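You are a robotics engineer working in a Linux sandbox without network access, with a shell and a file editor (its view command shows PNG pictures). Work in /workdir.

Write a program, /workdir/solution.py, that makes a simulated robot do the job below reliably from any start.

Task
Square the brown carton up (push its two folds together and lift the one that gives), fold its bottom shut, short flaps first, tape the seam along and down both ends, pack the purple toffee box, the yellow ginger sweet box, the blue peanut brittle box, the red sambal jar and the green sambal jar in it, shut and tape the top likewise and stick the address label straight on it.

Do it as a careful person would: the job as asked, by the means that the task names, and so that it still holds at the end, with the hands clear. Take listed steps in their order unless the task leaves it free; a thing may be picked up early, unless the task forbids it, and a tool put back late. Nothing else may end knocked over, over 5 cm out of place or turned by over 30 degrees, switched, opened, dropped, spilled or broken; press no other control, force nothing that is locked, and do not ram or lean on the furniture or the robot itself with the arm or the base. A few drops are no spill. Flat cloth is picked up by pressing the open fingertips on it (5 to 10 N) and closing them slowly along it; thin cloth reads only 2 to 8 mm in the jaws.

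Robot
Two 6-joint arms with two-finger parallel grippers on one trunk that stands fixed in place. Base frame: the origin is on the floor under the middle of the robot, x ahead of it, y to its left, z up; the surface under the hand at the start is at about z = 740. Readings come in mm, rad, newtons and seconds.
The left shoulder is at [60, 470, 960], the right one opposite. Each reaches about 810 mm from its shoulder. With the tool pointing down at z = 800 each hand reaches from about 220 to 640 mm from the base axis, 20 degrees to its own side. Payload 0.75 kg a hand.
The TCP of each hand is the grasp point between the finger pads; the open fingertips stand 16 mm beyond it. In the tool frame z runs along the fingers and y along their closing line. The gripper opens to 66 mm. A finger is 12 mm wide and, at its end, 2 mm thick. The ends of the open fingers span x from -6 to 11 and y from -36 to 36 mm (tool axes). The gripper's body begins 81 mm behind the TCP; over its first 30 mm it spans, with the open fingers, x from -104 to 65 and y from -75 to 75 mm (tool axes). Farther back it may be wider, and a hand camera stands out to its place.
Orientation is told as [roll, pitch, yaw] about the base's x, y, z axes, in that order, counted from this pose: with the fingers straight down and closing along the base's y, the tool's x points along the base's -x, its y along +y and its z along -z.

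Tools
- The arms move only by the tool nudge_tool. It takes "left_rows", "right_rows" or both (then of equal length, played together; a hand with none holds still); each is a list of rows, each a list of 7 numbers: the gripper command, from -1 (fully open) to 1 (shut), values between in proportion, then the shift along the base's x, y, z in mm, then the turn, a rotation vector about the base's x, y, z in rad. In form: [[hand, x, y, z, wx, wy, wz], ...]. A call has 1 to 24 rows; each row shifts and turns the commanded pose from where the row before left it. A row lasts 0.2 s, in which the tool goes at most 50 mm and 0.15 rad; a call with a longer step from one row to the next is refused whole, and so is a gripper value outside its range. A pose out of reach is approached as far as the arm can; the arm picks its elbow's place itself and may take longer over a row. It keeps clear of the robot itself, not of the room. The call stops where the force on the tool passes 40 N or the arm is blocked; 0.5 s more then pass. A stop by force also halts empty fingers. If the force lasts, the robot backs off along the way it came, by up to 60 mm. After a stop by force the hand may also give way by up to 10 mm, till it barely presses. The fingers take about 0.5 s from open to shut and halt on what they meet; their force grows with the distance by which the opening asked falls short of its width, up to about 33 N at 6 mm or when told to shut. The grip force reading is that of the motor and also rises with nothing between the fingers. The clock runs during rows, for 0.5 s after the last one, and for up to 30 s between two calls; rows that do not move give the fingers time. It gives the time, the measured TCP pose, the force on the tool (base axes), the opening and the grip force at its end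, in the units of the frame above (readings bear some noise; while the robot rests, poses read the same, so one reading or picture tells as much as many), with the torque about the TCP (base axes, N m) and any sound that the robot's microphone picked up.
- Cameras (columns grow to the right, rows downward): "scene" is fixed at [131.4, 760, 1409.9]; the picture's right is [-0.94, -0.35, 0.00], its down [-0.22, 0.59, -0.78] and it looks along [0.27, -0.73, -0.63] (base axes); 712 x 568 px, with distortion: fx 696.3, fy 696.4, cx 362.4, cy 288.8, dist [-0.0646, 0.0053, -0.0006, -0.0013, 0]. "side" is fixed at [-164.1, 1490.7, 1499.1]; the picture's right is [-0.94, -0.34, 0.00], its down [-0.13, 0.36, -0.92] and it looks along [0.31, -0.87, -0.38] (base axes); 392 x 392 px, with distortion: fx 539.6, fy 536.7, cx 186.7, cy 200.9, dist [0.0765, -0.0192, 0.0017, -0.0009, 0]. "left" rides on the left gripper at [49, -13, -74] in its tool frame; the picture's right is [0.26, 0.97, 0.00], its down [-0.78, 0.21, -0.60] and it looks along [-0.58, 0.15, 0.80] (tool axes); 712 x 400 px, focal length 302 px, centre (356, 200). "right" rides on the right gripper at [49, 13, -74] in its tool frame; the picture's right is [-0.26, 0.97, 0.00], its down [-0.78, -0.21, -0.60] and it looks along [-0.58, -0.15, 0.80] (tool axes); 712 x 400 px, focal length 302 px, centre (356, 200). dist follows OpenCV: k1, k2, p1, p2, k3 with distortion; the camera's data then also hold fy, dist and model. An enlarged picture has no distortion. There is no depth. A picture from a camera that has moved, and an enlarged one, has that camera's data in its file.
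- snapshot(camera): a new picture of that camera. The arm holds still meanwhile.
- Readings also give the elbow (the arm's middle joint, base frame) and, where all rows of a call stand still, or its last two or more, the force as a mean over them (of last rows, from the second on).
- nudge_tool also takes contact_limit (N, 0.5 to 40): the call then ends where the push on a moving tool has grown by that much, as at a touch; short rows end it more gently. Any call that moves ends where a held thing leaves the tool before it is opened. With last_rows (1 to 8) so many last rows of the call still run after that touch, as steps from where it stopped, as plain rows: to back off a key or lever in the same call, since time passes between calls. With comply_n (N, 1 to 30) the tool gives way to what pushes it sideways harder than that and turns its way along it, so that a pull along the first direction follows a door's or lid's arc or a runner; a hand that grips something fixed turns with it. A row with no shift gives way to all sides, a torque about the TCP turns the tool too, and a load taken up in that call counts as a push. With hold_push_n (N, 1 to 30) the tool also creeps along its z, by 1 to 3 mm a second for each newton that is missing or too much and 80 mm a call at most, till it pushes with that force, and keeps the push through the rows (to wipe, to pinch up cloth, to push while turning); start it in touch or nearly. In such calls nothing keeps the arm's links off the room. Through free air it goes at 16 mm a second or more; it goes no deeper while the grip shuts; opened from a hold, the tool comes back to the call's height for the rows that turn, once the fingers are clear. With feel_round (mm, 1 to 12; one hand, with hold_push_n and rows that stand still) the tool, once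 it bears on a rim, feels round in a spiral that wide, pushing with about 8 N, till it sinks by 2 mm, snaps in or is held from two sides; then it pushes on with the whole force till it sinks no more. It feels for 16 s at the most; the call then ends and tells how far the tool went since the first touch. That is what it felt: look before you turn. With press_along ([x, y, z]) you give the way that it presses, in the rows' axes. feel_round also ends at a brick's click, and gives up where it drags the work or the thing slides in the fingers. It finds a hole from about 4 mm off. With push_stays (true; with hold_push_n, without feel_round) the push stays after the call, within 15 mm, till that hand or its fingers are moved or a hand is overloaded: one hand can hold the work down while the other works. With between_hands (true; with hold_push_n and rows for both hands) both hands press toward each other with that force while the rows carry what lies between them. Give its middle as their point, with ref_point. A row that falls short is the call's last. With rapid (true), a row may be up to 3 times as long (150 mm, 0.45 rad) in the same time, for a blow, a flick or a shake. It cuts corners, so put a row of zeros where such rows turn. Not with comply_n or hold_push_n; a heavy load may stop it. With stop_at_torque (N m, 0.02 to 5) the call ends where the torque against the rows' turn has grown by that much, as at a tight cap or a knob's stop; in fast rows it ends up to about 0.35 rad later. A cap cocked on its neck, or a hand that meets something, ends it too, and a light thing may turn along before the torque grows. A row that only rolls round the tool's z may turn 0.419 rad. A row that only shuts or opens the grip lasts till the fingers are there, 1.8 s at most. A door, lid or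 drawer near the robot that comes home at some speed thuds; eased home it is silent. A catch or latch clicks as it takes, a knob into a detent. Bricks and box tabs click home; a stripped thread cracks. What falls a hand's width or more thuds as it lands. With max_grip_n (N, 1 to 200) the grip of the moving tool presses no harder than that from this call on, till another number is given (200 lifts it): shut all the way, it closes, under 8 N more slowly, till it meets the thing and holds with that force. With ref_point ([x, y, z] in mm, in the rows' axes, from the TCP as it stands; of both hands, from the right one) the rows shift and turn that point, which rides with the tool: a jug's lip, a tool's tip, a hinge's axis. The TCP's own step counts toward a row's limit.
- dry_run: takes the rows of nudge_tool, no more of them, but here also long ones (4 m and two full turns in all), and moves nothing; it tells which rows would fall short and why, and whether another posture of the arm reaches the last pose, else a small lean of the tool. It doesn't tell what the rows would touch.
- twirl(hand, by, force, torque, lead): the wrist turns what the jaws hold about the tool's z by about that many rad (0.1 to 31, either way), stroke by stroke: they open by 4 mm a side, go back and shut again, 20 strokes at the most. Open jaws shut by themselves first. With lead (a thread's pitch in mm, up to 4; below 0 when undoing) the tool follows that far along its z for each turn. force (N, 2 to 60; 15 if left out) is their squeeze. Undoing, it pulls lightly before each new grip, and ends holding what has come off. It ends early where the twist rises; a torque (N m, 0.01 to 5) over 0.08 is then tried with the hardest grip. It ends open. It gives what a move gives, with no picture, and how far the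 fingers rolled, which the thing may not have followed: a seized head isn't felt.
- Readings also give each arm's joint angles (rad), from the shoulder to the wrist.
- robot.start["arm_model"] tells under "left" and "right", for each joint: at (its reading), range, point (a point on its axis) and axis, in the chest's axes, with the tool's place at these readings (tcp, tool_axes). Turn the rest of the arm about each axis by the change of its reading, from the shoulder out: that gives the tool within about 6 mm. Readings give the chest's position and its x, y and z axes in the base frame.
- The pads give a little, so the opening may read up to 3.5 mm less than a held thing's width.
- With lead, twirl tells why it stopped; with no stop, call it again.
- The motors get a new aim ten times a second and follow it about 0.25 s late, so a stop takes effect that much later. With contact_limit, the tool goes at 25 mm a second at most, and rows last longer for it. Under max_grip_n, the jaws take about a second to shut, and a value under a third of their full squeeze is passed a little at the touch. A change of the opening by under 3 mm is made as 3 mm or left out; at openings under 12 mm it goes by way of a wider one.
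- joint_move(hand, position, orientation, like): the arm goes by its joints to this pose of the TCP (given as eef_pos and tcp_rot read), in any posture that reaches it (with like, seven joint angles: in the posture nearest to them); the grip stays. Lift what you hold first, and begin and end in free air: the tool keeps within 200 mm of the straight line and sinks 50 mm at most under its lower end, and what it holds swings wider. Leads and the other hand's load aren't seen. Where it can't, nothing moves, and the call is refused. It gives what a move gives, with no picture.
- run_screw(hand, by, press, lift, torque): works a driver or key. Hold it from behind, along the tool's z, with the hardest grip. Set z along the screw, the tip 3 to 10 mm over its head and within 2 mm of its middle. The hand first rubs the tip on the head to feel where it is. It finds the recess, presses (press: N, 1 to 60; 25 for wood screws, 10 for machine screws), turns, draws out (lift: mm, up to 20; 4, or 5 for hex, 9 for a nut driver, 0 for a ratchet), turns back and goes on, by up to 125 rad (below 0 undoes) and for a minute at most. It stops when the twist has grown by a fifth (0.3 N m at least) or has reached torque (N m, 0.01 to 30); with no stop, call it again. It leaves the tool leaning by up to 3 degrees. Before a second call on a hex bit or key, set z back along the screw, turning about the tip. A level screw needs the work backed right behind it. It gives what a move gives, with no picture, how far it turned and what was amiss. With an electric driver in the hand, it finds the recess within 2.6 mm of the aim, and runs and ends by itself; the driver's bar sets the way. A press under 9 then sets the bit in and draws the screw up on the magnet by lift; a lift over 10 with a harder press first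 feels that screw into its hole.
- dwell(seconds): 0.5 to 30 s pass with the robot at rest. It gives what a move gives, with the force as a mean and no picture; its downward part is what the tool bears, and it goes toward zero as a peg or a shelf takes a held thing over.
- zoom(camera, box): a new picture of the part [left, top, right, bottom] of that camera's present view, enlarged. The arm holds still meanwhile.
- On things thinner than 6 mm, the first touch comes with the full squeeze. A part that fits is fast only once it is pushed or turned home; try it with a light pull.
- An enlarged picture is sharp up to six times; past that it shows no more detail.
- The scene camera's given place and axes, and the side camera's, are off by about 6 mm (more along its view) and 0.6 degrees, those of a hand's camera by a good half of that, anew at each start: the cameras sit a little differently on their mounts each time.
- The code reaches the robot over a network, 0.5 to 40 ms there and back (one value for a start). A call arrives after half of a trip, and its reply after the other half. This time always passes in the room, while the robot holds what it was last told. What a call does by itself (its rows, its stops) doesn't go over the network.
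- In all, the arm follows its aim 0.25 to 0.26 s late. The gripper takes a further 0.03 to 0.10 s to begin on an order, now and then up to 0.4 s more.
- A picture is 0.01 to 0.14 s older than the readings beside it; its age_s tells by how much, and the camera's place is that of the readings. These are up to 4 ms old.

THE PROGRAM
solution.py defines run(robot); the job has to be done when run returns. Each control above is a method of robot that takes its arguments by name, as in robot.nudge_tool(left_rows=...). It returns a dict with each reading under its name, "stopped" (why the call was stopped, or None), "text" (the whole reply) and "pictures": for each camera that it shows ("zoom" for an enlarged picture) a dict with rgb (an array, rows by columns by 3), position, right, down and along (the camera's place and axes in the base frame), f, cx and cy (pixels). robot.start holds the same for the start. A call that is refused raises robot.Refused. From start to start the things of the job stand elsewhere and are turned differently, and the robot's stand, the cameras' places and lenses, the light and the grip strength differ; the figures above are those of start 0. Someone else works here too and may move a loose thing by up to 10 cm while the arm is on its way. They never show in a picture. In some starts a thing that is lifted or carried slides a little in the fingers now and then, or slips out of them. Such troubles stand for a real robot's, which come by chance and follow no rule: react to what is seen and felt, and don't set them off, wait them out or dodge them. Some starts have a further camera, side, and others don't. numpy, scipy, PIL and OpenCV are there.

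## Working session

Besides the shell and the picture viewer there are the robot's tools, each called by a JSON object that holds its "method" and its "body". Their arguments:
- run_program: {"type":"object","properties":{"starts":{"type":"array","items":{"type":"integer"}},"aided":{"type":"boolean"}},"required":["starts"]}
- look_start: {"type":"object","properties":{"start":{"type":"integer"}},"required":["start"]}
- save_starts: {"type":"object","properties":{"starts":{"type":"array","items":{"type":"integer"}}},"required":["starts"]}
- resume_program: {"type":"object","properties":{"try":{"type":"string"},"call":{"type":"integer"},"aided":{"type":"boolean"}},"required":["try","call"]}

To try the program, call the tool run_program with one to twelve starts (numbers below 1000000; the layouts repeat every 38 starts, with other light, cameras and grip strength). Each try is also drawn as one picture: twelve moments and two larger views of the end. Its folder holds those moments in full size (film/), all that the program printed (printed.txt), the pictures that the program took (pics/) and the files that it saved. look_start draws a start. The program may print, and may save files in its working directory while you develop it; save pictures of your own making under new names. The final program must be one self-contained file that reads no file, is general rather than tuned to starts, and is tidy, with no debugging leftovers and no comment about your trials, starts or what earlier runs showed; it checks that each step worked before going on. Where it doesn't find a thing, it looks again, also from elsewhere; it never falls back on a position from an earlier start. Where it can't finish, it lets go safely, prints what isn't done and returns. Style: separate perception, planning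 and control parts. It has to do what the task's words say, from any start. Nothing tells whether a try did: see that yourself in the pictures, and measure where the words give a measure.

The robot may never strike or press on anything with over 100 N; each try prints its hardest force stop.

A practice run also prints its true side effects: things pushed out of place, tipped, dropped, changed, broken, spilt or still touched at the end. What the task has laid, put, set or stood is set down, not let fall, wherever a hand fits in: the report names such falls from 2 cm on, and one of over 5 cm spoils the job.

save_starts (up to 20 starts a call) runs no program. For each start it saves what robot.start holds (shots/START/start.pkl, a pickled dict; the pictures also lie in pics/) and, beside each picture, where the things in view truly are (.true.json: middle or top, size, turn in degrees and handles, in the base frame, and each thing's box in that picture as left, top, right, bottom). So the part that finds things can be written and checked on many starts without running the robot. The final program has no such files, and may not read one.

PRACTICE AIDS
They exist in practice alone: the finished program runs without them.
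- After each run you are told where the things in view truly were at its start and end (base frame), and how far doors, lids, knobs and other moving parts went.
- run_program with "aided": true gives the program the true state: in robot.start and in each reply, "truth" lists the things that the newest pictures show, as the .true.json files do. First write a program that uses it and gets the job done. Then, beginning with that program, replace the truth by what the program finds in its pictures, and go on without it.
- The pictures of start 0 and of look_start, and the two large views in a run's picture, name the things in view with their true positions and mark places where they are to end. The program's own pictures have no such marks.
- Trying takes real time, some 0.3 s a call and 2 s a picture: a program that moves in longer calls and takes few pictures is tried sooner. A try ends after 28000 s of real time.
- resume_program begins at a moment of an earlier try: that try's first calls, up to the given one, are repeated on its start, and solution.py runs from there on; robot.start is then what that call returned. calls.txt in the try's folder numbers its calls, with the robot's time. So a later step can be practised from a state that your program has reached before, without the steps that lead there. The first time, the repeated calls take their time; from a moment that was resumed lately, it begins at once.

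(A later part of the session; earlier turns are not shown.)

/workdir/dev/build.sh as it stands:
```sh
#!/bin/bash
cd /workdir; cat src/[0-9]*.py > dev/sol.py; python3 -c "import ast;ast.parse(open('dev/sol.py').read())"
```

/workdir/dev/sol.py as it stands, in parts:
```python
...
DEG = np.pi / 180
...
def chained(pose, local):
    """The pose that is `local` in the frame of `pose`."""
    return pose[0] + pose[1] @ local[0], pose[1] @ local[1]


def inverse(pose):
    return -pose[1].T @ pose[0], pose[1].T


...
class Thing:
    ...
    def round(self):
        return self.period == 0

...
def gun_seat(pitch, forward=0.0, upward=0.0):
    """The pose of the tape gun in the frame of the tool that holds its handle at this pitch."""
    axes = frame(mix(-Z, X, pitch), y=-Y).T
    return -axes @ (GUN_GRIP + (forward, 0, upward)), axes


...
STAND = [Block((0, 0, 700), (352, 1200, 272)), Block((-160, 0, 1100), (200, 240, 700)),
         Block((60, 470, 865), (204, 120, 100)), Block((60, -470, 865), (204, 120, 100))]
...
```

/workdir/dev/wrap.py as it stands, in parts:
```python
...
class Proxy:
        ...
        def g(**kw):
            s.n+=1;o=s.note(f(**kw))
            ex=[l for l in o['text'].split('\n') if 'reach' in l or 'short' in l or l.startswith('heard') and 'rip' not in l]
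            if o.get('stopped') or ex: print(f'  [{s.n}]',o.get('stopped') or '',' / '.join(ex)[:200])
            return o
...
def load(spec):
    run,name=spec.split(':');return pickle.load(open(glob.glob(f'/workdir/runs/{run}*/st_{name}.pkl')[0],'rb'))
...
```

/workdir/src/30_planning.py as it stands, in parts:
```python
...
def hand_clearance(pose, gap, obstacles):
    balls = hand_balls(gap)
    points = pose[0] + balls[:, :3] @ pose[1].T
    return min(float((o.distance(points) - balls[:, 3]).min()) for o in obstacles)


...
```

```bash
cd /workdir; cat src/30_planning*
```

```text
# ======================================================================================================
# Planning
# ======================================================================================================

class Block:
    """An upright box that the arms keep clear of."""

    def __init__(self, centre, size, yaw=0.0):
        self.centre, self.half, self.axes = np.asarray(centre, float), np.asarray(size, float) / 2, rot_z(yaw)

    def distance(self, points):
        beyond = np.abs((points - self.centre) @ self.axes) - self.half
        return np.linalg.norm(np.maximum(beyond, 0), axis=1) + np.minimum(beyond.max(axis=1), 0)


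class Cloud:
    """Points seen on something that the arms keep clear of."""

    def __init__(self, points):
        self.tree = cKDTree(points)

    def distance(self, points):
        return self.tree.query(points)[0] - 15


TABLE_BLOCK = Block((600, 0, TABLE - 200), (1000, 3000, 400))
STAND = [Block((0, 0, 700), (352, 1200, 272)), Block((-160, 0, 1100), (200, 240, 700)),
         Block((60, 470, 865), (204, 120, 100)), Block((60, -470, 865), (204, 120, 100))]


def hand_balls(gap):
    """Balls (x, y, z, radius in the tool frame) that cover a hand whose fingers are `gap` apart."""
    finger = [(2.5, 2, 11, 6), (2.5, 5, -2, 10), (2.5, 9, -20, 13), (2.5, 14, -40, 17), (2.5, 19, -64, 21)]
    body = [(0, 56, -96, 22), (0, -56, -96, 22), (0, 22, -98, 25), (0, -22, -98, 25), (30, 0, -100, 22),
            (55, 9, -85, 17), (55, -9, -85, 17), (-50, 0, -118, 26), (-86, 0, -117, 28), (0, 0, -140, 42),
            (0, 0, -190, 46)]
    return np.array([(x, s * (y + gap / 2), z, r) for x, y, z, r in finger for s in (1, -1)] + body, float)


def hand_clearance(pose, gap, obstacles):
    balls = hand_balls(gap)
    points = pose[0] + balls[:, :3] @ pose[1].T
    return min(float((o.distance(points) - balls[:, 3]).min()) for o in obstacles)


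def arm_balls(arm, q):
    """Centres and radii of balls that cover an arm and its load."""
    p, tool, elbow, wrist, _ = arm.chain(q + arm.zero)
    hand = np.vstack([hand_balls(arm.width), arm.load])
    links = [wrist + (elbow - wrist) * t for t in (0.2, 0.4, 0.6, 0.8, 1)] + [(elbow + arm.shoulder) / 2]
    return np.vstack([p + hand[:, :3] @ tool.T, links]), np.r_[hand[:, 3], 42, 42, 44, 46, 55, 50]


def arm_clearance(arm, q, obstacles, other=None):
    """How far the arm stays from the obstacles, and from the balls of the other arm."""
    points, radii = arm_balls(arm, q)
    least = min(float((o.distance(points) - radii).min()) for o in obstacles)
    if other is not None:
        apart = np.linalg.norm(points[:, None] - other[0][None], axis=2) - radii[:, None] - other[1][None]
        least = min(least, float(apart.min()) - 10)
    return least


def joint_distance(a, b):
    return float(np.abs((a - b) * (1, 1, 0.8, 0.4, 0.5, 0.25)).max())


def plan_route(arm, goal, obstacles, other, wanted=35.0):
    """Joint waypoints that take the arm to `goal` through free air."""
    rng = np.random.default_rng(0)
    ends = [arm_clearance(arm, q, obstacles, other) for q in (arm.q, goal)]

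    def free(a, b):
        for t in np.linspace(0, 1, int(joint_distance(a, b) / 0.05) + 2):
            q = a + (b - a) * t
            allowed = min(wanted, *(c - 4 + 60 * joint_distance(q, e) for c, e in zip(ends, (arm.q, goal))))
            if arm_clearance(arm, q, obstacles, other) < allowed:
                return False
        return True

    def raised(q, by):
        return arm.nearest(q, shifted(arm.pose(q), by))

    if free(arm.q, goal):
        return [goal]
    for height in (60, 130, 200, 280):
        first, last = raised(arm.q, Z * height), raised(goal, Z * height)
        for way in ([first, goal], [last, goal], [first, last, goal]):
            if all(free(a, b) for a, b in zip([arm.q] + way, way)):
                return way
    for attempt in range(150):
        first, last = (raised(q, rng.normal(0, 50, 3) + Z * 90) for q in (arm.q, goal))
        middle = np.clip((first + last) / 2 + rng.normal(0, 0.2 + attempt / 250, 6), JOINT_LOW, JOINT_HIGH)
        way = [first, middle, last, goal]
        if all(free(a, b) for a, b in zip([arm.q] + way, way)):
            return way
    raise Trouble("no free way for an arm")


def posture_for(arm, poses, tolerance=0.12):
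    """Joint angles at the first of the poses from which the arm can pass through them all, and their cost."""
    best = (None, np.inf)
    reach = poses[0][0] - poses[0][1][:, 2] * WRIST - arm.shoulder
    within = shifted(poses[0], -unit(reach) * max(0.0, norm(reach) - 590))
    for seed in arm.solutions(within):
        q, first, cost = np.clip(seed, JOINT_LOW, JOINT_HIGH), None, 0.3 * (seed[4] < 0)
        worst = 0.0
        for pose in poses:
            q = arm.nearest(q, pose)
            first = q if first is None else first
            got = arm.pose(q)
            miss = max(norm(rotvec(got[1] @ pose[1].T)), norm(got[0] + got[1] @ TIP - pose[0] - pose[1] @ TIP) / 30)
            worst = max(worst, np.inf if miss > tolerance else 5 * miss + max(0, 0.25 - joint_margin(q))
                        + 2 * max(0, 0.3 - abs(q[4])))
        if cost + worst < best[1]:
            best = (first, cost + worst)
    return best


def best_way(arm, ways, obstacles=(), gap=66.0, wanted=12.0, tolerance=0.12):
    """Of several (cost, poses, anything), the one that suits the arm best: its poses, the rest and its first angles."""
    rated = []
    for cost, poses, extra in ways:
        clear = min(hand_clearance(pose, gap, obstacles) for pose in poses) if obstacles else wanted
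        if clear > -6:
            rated.append((cost + max(0.0, wanted - clear) / 8, poses, extra))
    best = (np.inf, None)
    for cost, poses, extra in sorted(rated, key=lambda way: way[0]):
        if cost >= best[0]:
            break
        q, strain = posture_for(arm, poses, tolerance)
        if q is not None:
            total = cost + strain + 0.1 * joint_distance(q, arm.q) + 0.2 * max(0.0, abs(q[3]) - 1.2)
            if total < best[0] and arm_clearance(arm, q, STAND) > -3:
                best = (total, (poses, extra, q))
    if best[1] is None:
        raise Trouble("no way for the hand to get there")
    return best[1]


def leaning(yaw, lean):
    """Tool axes with x toward the yaw, and the fingers leaning from straight down toward it."""
    return frame(mix(-Z, heading(yaw), lean), x=heading(yaw))


def viewing_ways(arm, point):
    """Poses, as (cost, [pose], None), from which the arm's camera looks down on a point between the open fingers."""
    outward = unit(flat(point - arm.shoulder))
    for lean, turn, distance in itertools.product((0, 20, 35, 50, 65), range(0, 360, 45), (130, 190, 250)):
        pose = placed(point, frame(mix(-Z, outward, lean * DEG), x=rot_z(turn * DEG) @ outward), vec(-25, 0, distance))
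        yield 3 + 3 * unit(pose[1] @ (-74, 0, distance + 74))[2] + (distance - 130) / 60, [pose], None


def end_viewing_ways(arm, carton, end):
    """Poses from which the arm's camera sees an end wall of the shut carton and half of its top."""
    outward, wall = unit(flat(carton.centre - arm.shoulder)), carton.axes[:, 0] * end
    for lean, turn, away in itertools.product((0, 15, 30), (0, 20, -20), (50, 35)):
        axes = frame(mix(-Z, outward, lean * DEG), x=rot_z(turn * DEG) @ wall)
        yield lean / 40 + abs(turn) / 50 + (50 - away) / 40, [(carton.at(end * (END + away), 0, TOP + 45), axes)], None


LEANS = [(lean * DEG, abs(lean) / 80) for lean in (0, -15, 15, -30, 30, -42, 42)]


def grasp_ways(thing, leans=LEANS):
    """Ways down onto a piece of goods, as (cost, [above, at], None). `leans` lists (lean, cost)."""
    grip = thing.place + Z * (44 if thing.round else 24)
    for yaw in np.arange(0, 2 * np.pi, np.pi / 8) if thing.round else (thing.yaw, thing.yaw + np.pi):
        for lean, cost in leans:
            above = at_height(grip, thing.level + 108) + heading(yaw) * max(0.0, -lean - 0.25) * 80
            yield cost, [(point, leaning(yaw, lean)) for point in (above, grip)], None


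def raising_ways(jar):
    """Ways onto a lying jar from the side of its lid, so that a quarter turn of the hand stands it up."""
    leans = [(sign * lean * DEG, abs(lean - 42) / 40) for lean in (33, 42, 50) for sign in (1, -1)]
    return [way for way in grasp_ways(jar, leans) if way[1][1][1][:, 2] @ heading(jar.yaw) < 0]


def can_reach(arm, ways, obstacles):
    try:
        best_way(arm, ways, obstacles, tolerance=0.04)
    except Trouble:
        return False
    return True


def drawing_ways(arm, thing):
    """Ways, as (cost, [above, on, nearer], None), of the shut fingers that draw a thing toward the shoulder by its top."""
    inward, along = unit(flat(arm.shoulder - thing.place)), heading(thing.yaw)
    top = thing.place + Z * thing.size[2] + along * (along @ inward) * (thing.size[0] - thing.size[1]) * 0.3
    for lean in (35, 45, 55, 62):
        axes = leaning(np.arctan2(-inward[1], -inward[0]), lean * DEG)
        yield lean / 100, [placed(top + shift, axes, TIP) for shift in (Z * 60, 0, inward * 55)], None


def dragging_ways(arm, track):
    """Ways, as (cost, [above, ...], None), of a fingertip on its half of the flat carton along a track of (place, yaw)."""
    for lean, inward, ahead in itertools.product((5, 20, 30, 40, 50), (0, 35), (0, 30, 45)):
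        spots = [centre + rot_z(yaw) @ vec((135 - inward) * arm.sign, ahead, 12) for centre, yaw in track]
        axes = leaning(np.arctan2(*(arm.shoulder - spots[3])[1::-1]), -lean * DEG)
        yield abs(lean - 20) / 60 + (inward + ahead) / 100, [placed(p, axes, TIP) for p in [spots[0] + Z * 85] + spots], None


def in_the_way(thing, zones):
    outline = np.array([(x, y, 0) for x in (-0.5, 0, 0.5) for y in (-0.5, 0, 0.5)]) * thing.size * (0.85 if thing.round else 1)
    return min(zone.distance(thing.place + outline @ rot_z(thing.yaw).T).min() for zone in zones)


def parking_places(thing, place, shoulder, zones):
    """Free places (cost, point, yaw) for a piece of goods outside the zones, the best first."""
    others = [other.block() for other in place.goods if other is not thing] + [place.clutter] * (place.clutter is not None)
    yaws, places = (np.pi, np.pi * 3 / 4) if thing.lies else (0, np.pi / 2), []
    for x, y in itertools.product(np.arange(place.low[0], 640, 15), np.arange(250, place.high[1], 15)):
        point = vec(x, y, TABLE)
        radius = norm(flat(point - shoulder))
        for yaw in yaws if 230 < radius < 560 else ():
            body, jaws = (point + Z * 20 + np.array([(a, b, 0) for a in (-1, 0, 1) for b in (-1, 0, 1)]) * half @ rot_z(yaw).T
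                          for half in (thing.size / 2, vec(15, 52, 0)))
            room = min((body[:, :2] - place.low).min() - 12, (place.high - body[:, :2]).min() - 12,
                       *(zone.distance(body).min() for zone in zones),
                       *(other.distance(np.vstack([body, jaws])).min() - 8 for other in others))
            if room > 0:
                crowding = sum(max(0, 32 - other.distance(body).min()) for other in others)
                places.append((max(0, 12 - room) / 12 + crowding / 12 + max(0, radius - 480) / 100
                               + norm(point - thing.place) / 600 - min(room, 40) / 400, point, yaw))
    return sorted(places, key=lambda entry: entry[0])
```

```bash
cd /workdir; cat src/50_job*
```

```text
# ======================================================================================================
# The job
# ======================================================================================================

SURVEY = {
    "left": [(0.43, 0.65, 1.09, 0.42, 1.88, -0.8), (0.24, 0.58, 1.38, 0.85, 1.26, -1.88),
             (0.37, -0.12, 2.52, 1.39, 0.67, -2.5), (0.28, 0.44, 1.28, -0.42, 1.88, -1.8),
             (-0.39, 0.96, 0.56, 0.21, 1.84, -1.31), (-0.2, 0.06, 1.66, -0.09, 1.92, -0.56),
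             (0.52, 0.78, 0.75, 0.38, 1.66, 1.66), (0.43, 0.77, 0.84, 0.93, 1.58, 1.64),
             (0.0, -0.9, 2.45, 0.07, 0.91, 2.57), (-0.07, -0.55, 2.46, 0.75, 0.51, 2.19),
             (0.39, -0.23, 2.13, 0.57, 0.56, 2.75), (0.06, 0.39, 1.3, 0.02, 1.09, 2.82)],
    "right": [(0.2, 0.13, 1.73, 0.06, 1.49, 0.39), (0.12, -0.08, 1.97, 0.56, 1.02, 0.96),
              (0.03, -0.85, 2.76, 0.71, 0.55, 2.04), (0.48, 0.68, 1.35, 1.06, 1.67, 1.21),
              (-0.44, 0.03, 1.95, 0.97, 1.19, 0.71), (-1.15, -0.11, 2.55, 0.98, 1.14, 1.01),
              (0.3, 0.31, 1.86, 0.87, 1.42, -0.21), (0.38, 0.65, 0.92, 0.62, 1.62, -0.51),
              (0.37, 0.7, 0.9, 0.41, 1.63, -0.8), (0.27, 0.93, 0.77, 0.59, 1.83, -2.13),
              (0.32, 0.39, 1.35, -0.65, 1.81, -1.86), (-0.46, 0.28, 2.0, 1.13, 0.97, -1.9)]}
UNSEEN = [Block((760, 55, 800), (300, 480, 200)), Block((800, 55, 900), (260, 480, 240)),
          Block((500, 0, 770), (700, 1500, 100))]
WATCH = {"left": (0.05, -0.05, 1.61, 0.36, 1.64, -1.68), "right": (0.0, -0.21, 1.78, 0.27, 1.62, -1.53)}
BLANK_PLACE, BLANK_YAW = vec(395, 15, TABLE), -np.pi / 2
WORK_ZONES = [Block((390, 0, TABLE), (400, 560, 400)), Block((395, 280, TABLE), (150, 130, 400))]
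PACK_PLACE, PACK_YAW = vec(370, 70, TABLE), 0.0
GOODS_GRIP, CARRYING_PACE = 14, 25
OVER = 148


class Job:
    def __init__(self, robot):
        self.rig = Rig(robot)
        self.eyes = Eyes(self.rig)
        self.left, self.right = self.rig.arms
        self.place = Workplace()

    def watch(self, *arms):
        """Takes the arms aside, with their cameras on the work."""
        for arm in arms or self.rig.arms:
            if joint_distance(arm.q, vec(*WATCH[arm.side])) > 0.1:
                arm.open_to(66)
                self.rig.go(arm, WATCH[arm.side], self.place.obstacles())

    def survey(self):
        """Looks over the table, calibrates the arms and finds everything."""
        rig, place, views = self.rig, self.place, []
        for arm in rig.arms:
            arm.open_to(66)
            rig.go(arm, SURVEY[arm.side][0], [TABLE_BLOCK] + STAND + UNSEEN)
        for k in range(len(SURVEY["left"])):
            rig.swing({arm: [vec(*SURVEY[arm.side][k])] for arm in rig.arms})
            rig.wait(0.5)
            views += [self.eyes.look(side) for side in SIDES + ("scene",) * (k % 4 == 2)]
        points = self.eyes.calibrate(views)
        place.low, place.high = find_table(views)
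        missing = place.find(views, place.things)
        if missing:
            raise Trouble("not found: " + ", ".join(thing.name for thing in missing))
        place.note_clutter(points, views)
        self.see_label()
        self.work = choose_work_place(place)
        DEV.say('work', self.work, place.low, place.high)

    def look_down(self, arm, point):
        """Pictures of a point from the arm's camera close above it, and from the fixed one."""
        arm.open_to(66)
        obstacles = self.place.obstacles()
        self.rig.go(arm, best_way(arm, viewing_ways(arm, point), obstacles, wanted=30)[2], obstacles)
        self.rig.wait(0.5)
        return [self.eyes.look(arm.side), self.eyes.look("scene")]

    def see_label(self):
        label = self.place.label
        for _ in range(3):
            before = label.place
            if not label.locate(self.look_down(self.right, label.place + Z * label.size[2])):
                self.find_again(label, self.right)
            DEV.say('label', label.place, label.yaw / DEG, label.found)
            if norm(label.place - before) < 25:
                return

    def find_again(self, thing, arm):
        """Looks for a thing that is not where it was, from higher up and then all over the table."""
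        self.watch(arm)
        views = self.eyes.look_all()
        if thing.locate(views):
            return
        for q in SURVEY[arm.side]:
            if arm_clearance(arm, vec(*q), self.place.obstacles()) > 30:
                self.rig.go(arm, q, self.place.obstacles())
                views.append(self.eyes.look(arm.side))
        thing.level = TABLE
        if self.place.find(views, [thing]):
            raise Trouble("the " + thing.name + " was lost")

    def inspect(self, thing):
        """Looks closely, with the nearer hand, at how a piece of goods has come to rest."""
        arm = min(self.rig.arms, key=lambda arm: norm(thing.place - arm.shoulder) + 40 * arm.sign)
        carton = self.place.carton
        self.watch(self.rig.other(arm))
        for _ in range(3):
            before, thing.level = thing.place, self.place.level_at(thing.place)
            if thing.level != FLOOR and thing.examine(self.look_down(arm, thing.place + Z * 30)):
                if norm(flat(thing.place - before)) < 20:
                    break
            elif carton and carton.holds(thing, self.look_down(arm, carton.centre + Z * 60)[0]):
                thing.place = at_height(carton.centre, FLOOR)
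                break
            else:
                thing.level = TABLE
                thing.tumble()
                self.find_again(thing, arm)
        DEV.pk('seen', thing)

    def after_slip(self, thing, arm):
        """Takes the empty hand up and finds what has slipped out of it."""
        thing.place, thing.level = at_height(arm.where, TABLE), TABLE
        thing.tumble()
        arm.open_to(66)
        self.rig.line({arm: shifted(arm.now, Z * 60)})
        self.rig.wait(3)
        DEV.pk('slip', thing)
        self.inspect(thing)

    def pick(self, thing, arm, ways):
        """Lifts a piece of goods by one of `ways(thing)`; returns its pose in the tool's frame, or None if it wasn't there."""
        rig = self.rig
        arm.open_to(66)
        (_, at), _, q = best_way(arm, ways(thing), self.place.around(thing))
        rig.go(arm, q, self.place.obstacles(), 20)
        rig.settle(arm, within=4, tries=1)
        before, yaw = thing.place, thing.yaw
        if not thing.locate([self.eyes.look(arm.side)]):
            self.find_again(thing, arm)
            return self.inspect(thing)
        if norm(thing.place - before) > 15 or abs(thing.yaw - yaw) > 12 * DEG:
            return None
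        at = min((poses[1] for _, poses, _ in ways(thing)), key=lambda pose: norm(pose[1] - at[1]))
        rig.line({arm: shifted(at, Z * 45)})
        rig.settle(arm, within=2.5, tries=2)
        rig.line({arm: at}, 15)
        if arm.miss[2] > -9:
            rig.settle(arm, within=3, tries=1)
            rig.set_fingers({arm: 0}, GOODS_GRIP)
        if not thing.fits(arm.width):
            rig.set_fingers({arm: 66})
            rig.line({arm: shifted(at, Z * 84)})
            return self.inspect(thing)
        p, axes = arm.now
        yaw = thing.yaw + wrap(np.arctan2(-axes[0, 1], axes[1, 1]) - thing.yaw, np.pi)
        origin, own = axes.T @ (thing.place - p) * (1, 0, 1), axes.T @ rot_z(yaw)
        spread = np.linspace(-1, 1, 3)[:, None] * (thing.size[0] - thing.size[1]) / 2 * own[:, 0]
        arm.hold(np.c_[origin + own[:, 2] * thing.size[2] / 2 + spread, [thing.size[1] * 0.6] * 3])
        rig.line({arm: shifted(at, Z * 84)}, 20)
        return origin, own

    def set_down(self, thing, arm, held, places, level=TABLE):
        """Carries what the hand holds to the first of the places (cost, point, yaw) that suits."""
        rig, (origin, axes) = self.rig, held
        turns = np.arange(8) * np.pi / 4 if thing.round else (0,) if thing.lies else (0, np.pi)
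        ways = [(cost, [shifted(pose, Z * 84), pose], (point, yaw)) for cost, point, yaw in places[:25] for turn in turns
                for pose in [placed(at_height(point, level), rot_z(yaw + turn) @ axes.T, origin)]]
        (_, at), (point, yaw), q = best_way(arm, ways, self.place.around(thing), tolerance=0.02)
        rig.go(arm, q, self.place.obstacles(thing), 8, CARRYING_PACE)
        rig.line({arm: shifted(at, Z * 20)})
        rig.line({arm: at}, 10)
        rig.settle(arm, within=3, tries=1)
        arm.unload()
        rig.set_fingers({arm: 66})
        thing.place, thing.yaw, thing.level = at_height(point, level), yaw, level
        rig.line({arm: shifted(at, Z * 84)}, 35)

    def draw_nearer(self, thing):
        """Draws a thing that no hand can get round over the table, with the fingertips on its top."""
        rig = self.rig
        arm = min(rig.arms, key=lambda arm: norm(thing.place - arm.shoulder) + 25 * arm.sign)
        self.inspect(thing)
        self.watch(rig.other(arm))
        (_, on, nearer), _, q = best_way(arm, drawing_ways(arm, thing), self.place.around(thing), 0)
        arm.open_to(0)
        rig.go(arm, q, self.place.obstacles(), 15)
        rig.line({arm: shifted(on, Z * 10)})
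        rig.settle(arm, within=3, tries=2)
        rig.follow({arm: [on]}, 10, learn=False)
        rig.press({arm: (-Z, 5)}, 2)
        for share in (0.3, 0.65, 1.0):
            rig.follow({arm: [blend(on, nearer, share)]}, 6, {arm: (-Z, 5)})
        rig.line({arm: shifted(nearer, Z * 70)}, 15)
        thing.place = thing.place + nearer[0] - on[0]
        self.inspect(thing)

    def set_aside(self, thing):
        """Does the next move toward parking a piece of goods upright within the left hand's reach.

        What only the right hand reaches, it first lays on the flat carton.
        """
        place, left = self.place, self.left
        choices = [(left, raising_ways)] * thing.lies + [(left, grasp_ways)] + [(self.right, grasp_ways)] * (place.carton is None)
        for arm, ways in choices:
            if can_reach(arm, ways(thing), place.around(thing)):
                break
        else:
            return self.draw_nearer(thing)
        self.watch(self.rig.other(arm))
        try:
            held = self.pick(thing, arm, ways)
            if held and ways is raising_ways:
                held = chained(held, (vec(-30, 0, 25.5), rot_y(np.pi / 2)))
                thing.stand()
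            if held and arm is left:
                self.set_down(thing, arm, held, parking_places(thing, place, arm.shoulder, WORK_ZONES))
            elif held:
                places = [(0, vec(place.blank.place[0], 10, TABLE), yaw * DEG) for yaw in (135, -45)]
                self.set_down(thing, arm, held, places, TABLE + 13)
        except Slip:
            self.after_slip(thing, arm)

    def clear_room(self):
        """Sets aside the goods that lie where the carton is worked on."""
        goods = self.place.goods
        for _ in range(24):
            todo = [thing for thing in goods if in_the_way(thing, WORK_ZONES) < -2 or thing.level > TABLE or thing.lies]
            if not todo:
                return
            self.set_aside(max(todo, key=lambda t: (t.level, min(in_the_way(t, [o.block()]) for o in goods if o is not t) > 25, t.place[1])))
        raise Trouble("the goods could not be set aside")

    def place_blank(self):
        """Drags the flat carton, with the fingertips of both hands, to where it can be squared up."""
        rig, blank = self.rig, self.place.blank
        for _ in range(4):
            self.watch()
            if not blank.locate(self.eyes.look_all()):
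                self.find_again(blank, self.right)
            start, yaw = blank.place, BLANK_YAW + wrap(blank.yaw - BLANK_YAW, np.pi)
            if norm(start - BLANK_PLACE) < 20 and abs(yaw - BLANK_YAW) < 5 * DEG:
                return
            track = [(start + (BLANK_PLACE - start) * t, yaw + (BLANK_YAW - yaw) * t ** 2) for t in np.linspace(0, 1, 7)]
            paths = {}
            for arm in rig.arms:
                (_, *paths[arm]), _, q = best_way(arm, dragging_ways(arm, track), STAND, 0, 20)
                arm.open_to(0)
                rig.go(arm, q, self.place.obstacles(), 20)
            rig.line({arm: shifted(paths[arm][0], Z * 8) for arm in rig.arms})
            push = {arm: (-Z, 10) for arm in rig.arms}
            rig.follow({arm: paths[arm][:1] for arm in rig.arms})
            rig.press(push)
            for part in (slice(1, 3), slice(3, 5), slice(5, 7), slice(6, 7)):
                rig.follow({arm: paths[arm][part] for arm in rig.arms}, 15, push)
            blank.place, blank.yaw = track[-1]
            rig.line({arm: shifted(arm.aim, Z * 80) for arm in rig.arms})
        raise Trouble("the flat carton could not be put in place")
```

```bash
cd /workdir; cat dev/lab.py | head -40; cat src/32_hands*
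```

```text
from wrap import *
L=pickle.load(open('layouts.pkl','rb'))
def views_of(s):
    views,err,pts=pickle.load(open(f'sv{s}.pkl','rb'))
    gains={src:white_balance([v for v in views if v.source==src]) for src in ('scene',)+SIDES}
    for v in views:
        v.colours=sort_colours(v.rgb*gains[v.source])
    return views
import json,lib
class _A: pass
def pic(path,errors=None,gains=None):
    d=json.load(open(path[:-4]+'.json'));d['rgb']=cv2.imread(path)[...,::-1];src=path[:-4].split('_')[-1];a=None
    if src in SIDES:
        C=np.column_stack([d['right'],d['down'],d['along']]);R=Rotation.from_matrix(C@lib.CAMR[src].T).as_matrix();p=vec(*d['position'])-R@lib.CAMP[src]
        k=Kinematics(src);S=k.solutions((p,R));a=_A();a.q=S[0] if S else vec(*WATCH[src])
        if not S or joint_margin(a.q)<0: a.q=k.nearest(np.clip(a.q,JOINT_LOW,JOINT_HIGH),(p,R))
    v=View(d,src,a,(gains or {}).get(src,1.0));v.name=path.split('/')[-1]
    if errors: v.place,v.axes=v.corrected(errors[src],Kinematics(src) if a else None)
    return v
def pics(run): return sorted([p for p in glob.glob(f'/workdir/runs/{run}/pics/*.png') if not p.split('/')[-1].startswith('000') and 'zoom' not in p and 'side' not in p],key=lambda p:int(p.split('/')[-1].split('_')[0]))
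def job_of(run,step=None):
    f=glob.glob(f'/workdir/runs/{run}/st_{step or "*"}.pkl');return pickle.load(open(sorted(f)[0],'rb'))
def survey_of(run):
    j=job_of(run)[0];V=[pic(p,j.eyes.errors) for p in pics(run)[:27]]
    gains={src:white_balance([v for v in V if v.source==src]) for src in ('scene',)+SIDES}
    for v in V: v.gains=gains[v.source];v.colours=sort_colours(v.rgb*v.gains)
    return V
PAL=np.array([(0,0,0),(128,128,128),(120,200,255),(170,120,60),(255,255,255),(160,0,200),(255,255,0),(0,0,255),(255,0,0),(0,200,0),(255,140,0)],np.uint8)
def show(V,w=400,out='v.png'):
    ims=[]
    for v in V:
        for im in (v.rgb,PAL[v.colours]):
            h=w*9//16;k=min(w/im.shape[1],h/im.shape[0]);im=cv2.resize(im,None,fx=k,fy=k,interpolation=cv2.INTER_AREA);o=np.zeros((h,w,3),np.uint8);o[:im.shape[0],:im.shape[1]]=im[:h,:w];ims.append(o)
    n=max(1,1600//w);ims+=[ims[0]*0]*(-len(ims)%n)
    cv2.imwrite('/workdir/dev/'+out,np.vstack([np.hstack(ims[i:i+n]) for i in range(0,len(ims),n)])[...,::-1])
class FoldHands:
    """Poses of the two hands at the folds of the flat carton; u runs from the left fold to the right one.

    The right hand leans so that its outer fingertip is `bite` lower than the inner one, which lies on the carton.
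    """

    GAP = 30

    def __init__(self, left, right, blank, bite):
        self.left, self.right = left, right
        self.u = heading(BLANK_YAW + wrap(blank.yaw - BLANK_YAW, np.pi))
        self.v, self.steep = cross(Z, self.u), np.arccos(bite / self.GAP) / DEG
        left.point = vec(2.5, -2 * np.sign(self.stop(Z)[1][:, 1] @ self.u), 16)
        right.point = vec(2.5, self.GAP / 2 * np.sign(self.lifter(Z)[1][:, 1] @ self.u), 16)

    def stop(self, point, slope=52):
        return placed(point, frame(mix(self.u, -Z, slope * DEG), x=-self.v), self.left.point)

    def lifter(self, point, slope=None, lean=0):
        axes = frame(mix(-self.u, -Z, (slope or self.steep) * DEG), x=-self.v)
        return placed(point, rot(self.u * lean * DEG) @ axes, self.right.point)

    def on_arc(self, hinge, degrees, more=0):
        return self.lifter(hinge + mix(self.u, Z, degrees * DEG) * (2 * HALF_WIDTH + more),
                           np.interp(degrees, (45, 90), (72, 83)), np.interp(degrees, (90, 135), (0, -18)))


class FlapHand:
    """Poses in which a fingertip lies on the outer face of one of the carton's upper flaps.

    `stances` tells, for some angles of the flap, how far the hand leans outward and along the hinge. With a gap,
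    the flap begins between the fingers; without, the shut fingers push with their edge.
    """

    def __init__(self, arm, carton, k, gap, offset, stances, flip=1):
        self.arm, self.carton, self.k, self.gap, self.offset, self.flip = arm, carton, k, gap, offset, flip
        self.stances, self.degrees = np.transpose(stances), carton.upper[k] / DEG - 12

    def pose(self, degrees, radius=66.0, lean=None):
        hinge, onward, normal = self.carton.flap(self.k, degrees * DEG)
        _, outward, along = self.carton.side(self.k)
        usual, slant = (np.interp(degrees, self.stances[0], row) for row in self.stances[1:])
        down = -Z - outward * np.tan((usual if lean is None else lean) * DEG) - along * np.tan(slant * DEG)
        spot = hinge + onward * radius + normal * BOARD + along * self.offset
        if self.gap:
            return placed(spot, frame(down, y=outward * self.flip), vec(2.5, self.flip * self.gap / 2, 16))
        return placed(spot, frame(down, x=-outward), vec(np.interp(degrees, (50, 100), (10, -5)), 0, 16))

    def resistance(self, degrees):
        """The force that the hand has to exert."""
        return -self.carton.flap(self.k, degrees * DEG)[2] * (4.5 if self.k in SHORT else 7.0)



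class GunHand:
    """Poses of the tool that holds the tape gun."""

    BALLS = np.array([(20, 0, 29, 45), (35, 9, 29, 56), (-110, -17, 29, 22), (-145, -17, 29, 18), (100, -25, 29, 35), (141, -50, 29, 28)])

    def __init__(self, arm, seat):
        self.seat = seat
        arm.hold(np.c_[seat[0] + self.BALLS[:, :3] @ seat[1].T, self.BALLS[:, 3]], 4.6, seat[0] + seat[1] @ ROLLER)

    def lying(self, gun):
        return chained(gun.pose, inverse(self.seat))

    def rolling(self, carton, along, up, degrees):
        """The roller is over the seam's line, and the gun points down, turned by `degrees` toward the far end."""
        s = carton.axes[:, 0]
        x, y = mix(-Z, s, degrees * DEG), mix(s, Z, degrees * DEG)
        return chained(placed(carton.at(along, 0, up), np.column_stack([x, y, cross(x, y)]), ROLLER), inverse(self.seat))


def anchor_pose(carton):
    """Where the shut left fingers hold the carton down and leave the seam free."""
    s, n = carton.axes[:, 0], carton.axes[:, 1]
    return placed(carton.at(-45, 60, TOP), frame(-Z - n * 0.85 + s * 0.25, y=n), TIP)


class Clamp:
    """Poses in which the hands squeeze the long walls: two fingertips of the left hand against one of the right."""

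    def __init__(self, along, up):
        self.spot = vec(along, 0, up)

    def left(self, pose, pitch, away=0.0):
        centre, axes = pose
        n = axes[:, 1]
        return placed(centre + axes @ self.spot + n * (HALF_WIDTH + BOARD + 3 + away),
                      frame(mix(-n, -axes[:, 2], pitch * DEG), y=-axes[:, 0]), TIP)

    def right(self, pose, away=0.0):
        centre, axes = pose
        n = axes[:, 1]
        return placed(centre + axes @ self.spot - n * (HALF_WIDTH + BOARD + 3 + away),
                      frame(mix(mix(n, cross(Z, n), 22 * DEG), -Z, 40 * DEG), x=cross(Z, n)), TIP)


def level_pose(point, across, roll=0.0):
    """A frame at the point whose y is `across`, with its far end turned up by the roll."""
    return point, frame(Z, y=across) @ rot_y(-roll)


def rolling_pitch(roll):
    """How far the left hand leans while it rolls the carton, so that it keeps off the table."""
    return np.interp(roll, (0, 2.2, np.pi), (28, 5, -18))


def way_to_rest(carton, roll):
    """The carton's rest, upright if can be, that the hands reach from their present roll; and their roll there."""
    for rest in np.array((0, 180, 90, -90)) * DEG:
        end = np.pi / 2 + wrap(roll + rest - carton.roll - np.pi / 2)
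        if -22 * DEG < end < 202 * DEG and (rest or abs(end - np.pi / 2) > 38 * DEG):
            return carton.resting(rest), end


FLOOR = TABLE + 2 * BOARD


class Slot:
    """A place in the carton. The hand is too wide to come down upright beside a wall.

    So it leans toward the middle: along the seam by the way it has taken the thing, and across it by tilting the
    thing, which rocks back when it is let go. It comes down `spare` beyond the place, with its camera toward `facing`.
    """

    def __init__(self, along, across, tilt, lean, spare, facing, on=None):
        self.along, self.across, self.tilt, self.lean = along, across, tilt * DEG, lean * DEG
        self.spare, self.facing, self.on = spare, facing, on

    def way(self, carton, thing, held, level, aside=0.0):
        """Tool poses above the carton, on its floor before the place, and at the place."""
        s, n = carton.axes[:, 0], carton.axes[:, 1]
        axes = rot_z(carton.yaw) @ held[1].T
        axes = axes if axes[:, 0] @ s * self.facing > 0 else rot_z(np.pi) @ axes
        height = (thing.size[1] * np.sin(self.tilt) + thing.size[2] * np.cos(self.tilt)) / 2
        middle, tilt = at_height(carton.at(self.along, self.across, 0), level + height), s * self.tilt * np.sign(self.across)
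        at = placed(middle, rot(tilt) @ axes, held[0] + held[1][:, 2] * thing.size[2] / 2)
        offset = s * self.spare + n * (aside - (at[0] - at[1][:, 2] * 85 - carton.centre) @ n)
        above = shifted(turned(at, rot(-tilt * 0.8), middle), offset + Z * (205 + FLOOR - level))
        return [above] + [shifted(at, offset + Z * lift) for lift in (120, 22, 7)] + [shifted(at, Z * 3), at]


SLOTS = {"red": Slot(-87, 37, 22, 24, 8, -1), "green": Slot(-87, -37, 22, 24, 8, -1), "purple": Slot(-2, 30, 19, 0, 12, 1),
         "blue": Slot(0, -42, 24, 0, 12, 1), "yellow": Slot(-12, 40, 22, 0, 0, -1, "purple")}


class LabelHand:
    """Poses of the tool that pinches one end of the label, which hangs from the fingertips by its free length."""

    PITCH, DROOP, BITE, FREE = 35 * DEG, 12 * DEG, 12.0, 102.0

    def __init__(self, turn, flip):
        self.axes = frame(mix(X, -Z, self.PITCH), y=Z * flip) @ rot_y(turn * DEG)

    def pose(self, tip, onward, steeper=0):
        return placed(tip, frame(Z, x=onward) @ rot_y(steeper * DEG) @ self.axes, TIP)

    def taking(self, label, onward):
        at = self.pose(label.place + Z * (label.size[2] + 3) - onward * (label.size[1] / 2 - self.BITE), onward)
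        return [shifted(at, -onward * 35), at]

    def laying(self, end, onward):
        """From above the place, by way of the free end's first touch at `end`, until the label lies flat."""
        arc = [end + mix(-onward, Z, angle) * (self.FREE - 2) for angle in np.linspace(self.PITCH + self.DROOP, 3 * DEG, 7)]
        return [self.pose(tip, onward) for tip in [arc[0] + Z * 40, arc[0] + Z * 12] + arc]

    def load(self):
        return np.array([(*(TIP + self.axes.T @ (mix(X, -Z, self.PITCH + self.DROOP) * r)), 40) for r in (30, 80)])


def label_ways(place):
    """Ways, as (cost, [before, at], hand), to the end of the label that sticks out of the feeder."""
    return [(abs(turn) / 25, hand.taking(place.label, place.behind_label()), hand) for turn in (0, 15, -15, 30, -30)
            for flip in (1, -1) for hand in [LabelHand(turn, flip)]]


WORK_PLACES = [vec(x, y, TABLE) for x, y in ((405, -90), (390, -80), (375, -70), (390, -45), (372, -45), (360, -25))]
WORK_YAW = -38 * DEG


def choose_work_place(place):
    """The first place for shutting the carton at which the tape gun and the hand that takes the label have room."""
    def room(point):
        carton = Carton(point + Z * (HALF_HEIGHT + BOARD), rot_z(WORK_YAW), np.pi / 2).changed(upper=np.pi / 2, lower=np.pi / 2)
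        gun = np.array([carton.at(along, across, -20) for along in (124, 170, 215) for across in (-40, 0, 40)])
        hand = max(min(hand_clearance(pose, 40, [carton]) for pose in poses) for _, poses, _ in label_ways(place))
        return min(place.feeder().distance(gun).min(), hand - 15, 15)

    return max(WORK_PLACES, key=room)
```

```bash
cd /workdir/dev; bash build.sh; cat > t16.py <<'E'
from lab import *
import wrap
sol.DEV=sys.modules['wrap']
import glob,re
seen={}
for d in sorted(glob.glob('/workdir/runs/*_start*'),reverse=True):
    s=int(d.split('start')[-1])%38
    if s in seen or not glob.glob(d+'/st_survey.pkl'): continue
    try: j,n,T=pickle.load(open(d+'/st_survey.pkl','rb'));g=j.place.gun;pose=g.pose
    except Exception as e: continue
    seen[s]=1
    at=chained(pose,inverse(gun_seat(40*DEG)))
    print(s,d[-12:],g.place.round(),round(g.yaw/DEG),at[0].round(),[round(hand_clearance(at,66,[b])) for b in STAND])
E
python3 t16.py | sort -n; for i in 0 13 9; do python3 -c "
import pickle
L=pickle.load(open('layouts.pkl','rb'));print($i,L[$i].get('red tape gun'))"; done
```

```text
0 /106_start38 [ 382. -468.  740.] 2 [ 338. -487.  764.] [-7, 418, 829, 8]
3 /109_start41 [ 458. -505.  740.] 9 [ 417. -529.  764.] [74, 511, 890, 90]
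5 /106_start43 [ 379. -370.  740.] 3 [ 336. -389.  764.] [-9, 342, 732, 8]
7 /109_start45 [ 483. -551.  740.] -20 [ 436. -552.  764.] [99, 500, 889, 113]
8 /106_start46 [ 373. -372.  740.] 2 [ 330. -390.  764.] [-15, 338, 732, 2]
9 /109_start47 [ 357. -429.  740.] 23 [ 323. -462.  764.] [-11, 416, 825, 2]
10 /059_start10 [ 437. -425.  740.] 20 [ 402. -456.  764.] [66, 468, 829, 79]
11 /109_start49 [ 480. -544.  740.] -1 [ 436. -561.  764.] [91, 531, 916, 108]
13 /106_start51 [ 367. -562.  740.] -12 [ 320. -569.  764.] [-22, 452, 896, -5]
19 /106_start57 [ 476. -505.  740.] 13 [ 437. -531.  764.] [95, 533, 901, 113]
20 /106_start58 [ 452. -353.  740.] -2 [ 408. -369.  764.] [63, 377, 722, 86]
24 /106_start62 [ 500. -401.  740.] -9 [ 454. -411.  764.] [110, 433, 772, 126]
26 /063_start26 [ 477. -366.  740.] 3 [ 434. -385.  764.] [89, 414, 749, 105]
28 /093_start28 [ 448. -502.  740.] -2 [ 404. -517.  764.] [59, 475, 866, 74]
33 /063_start33 [ 429. -467.  740.] 8 [ 388. -489.  764.] [44, 460, 845, 59]
35 /109_start73 [ 426. -240.  740.] 24 [ 392. -273.  764.] [59, 350, 652, 101]
36 /109_start74 [ 450. -419.  740.] 4 [ 407. -439.  764.] [62, 431, 796, 77]
0 None
13 {'name': 'red tape gun', 'centre': [367.0, -561.0, 769.0], 'size': [307.0, 125.0, 58.0], 'yaw': -12.0, 'tilt': 0, 'foot_top_z': [740.0, 798.0], 'handles': [[272.0, -558.0, 769.0]]}
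9 None
```

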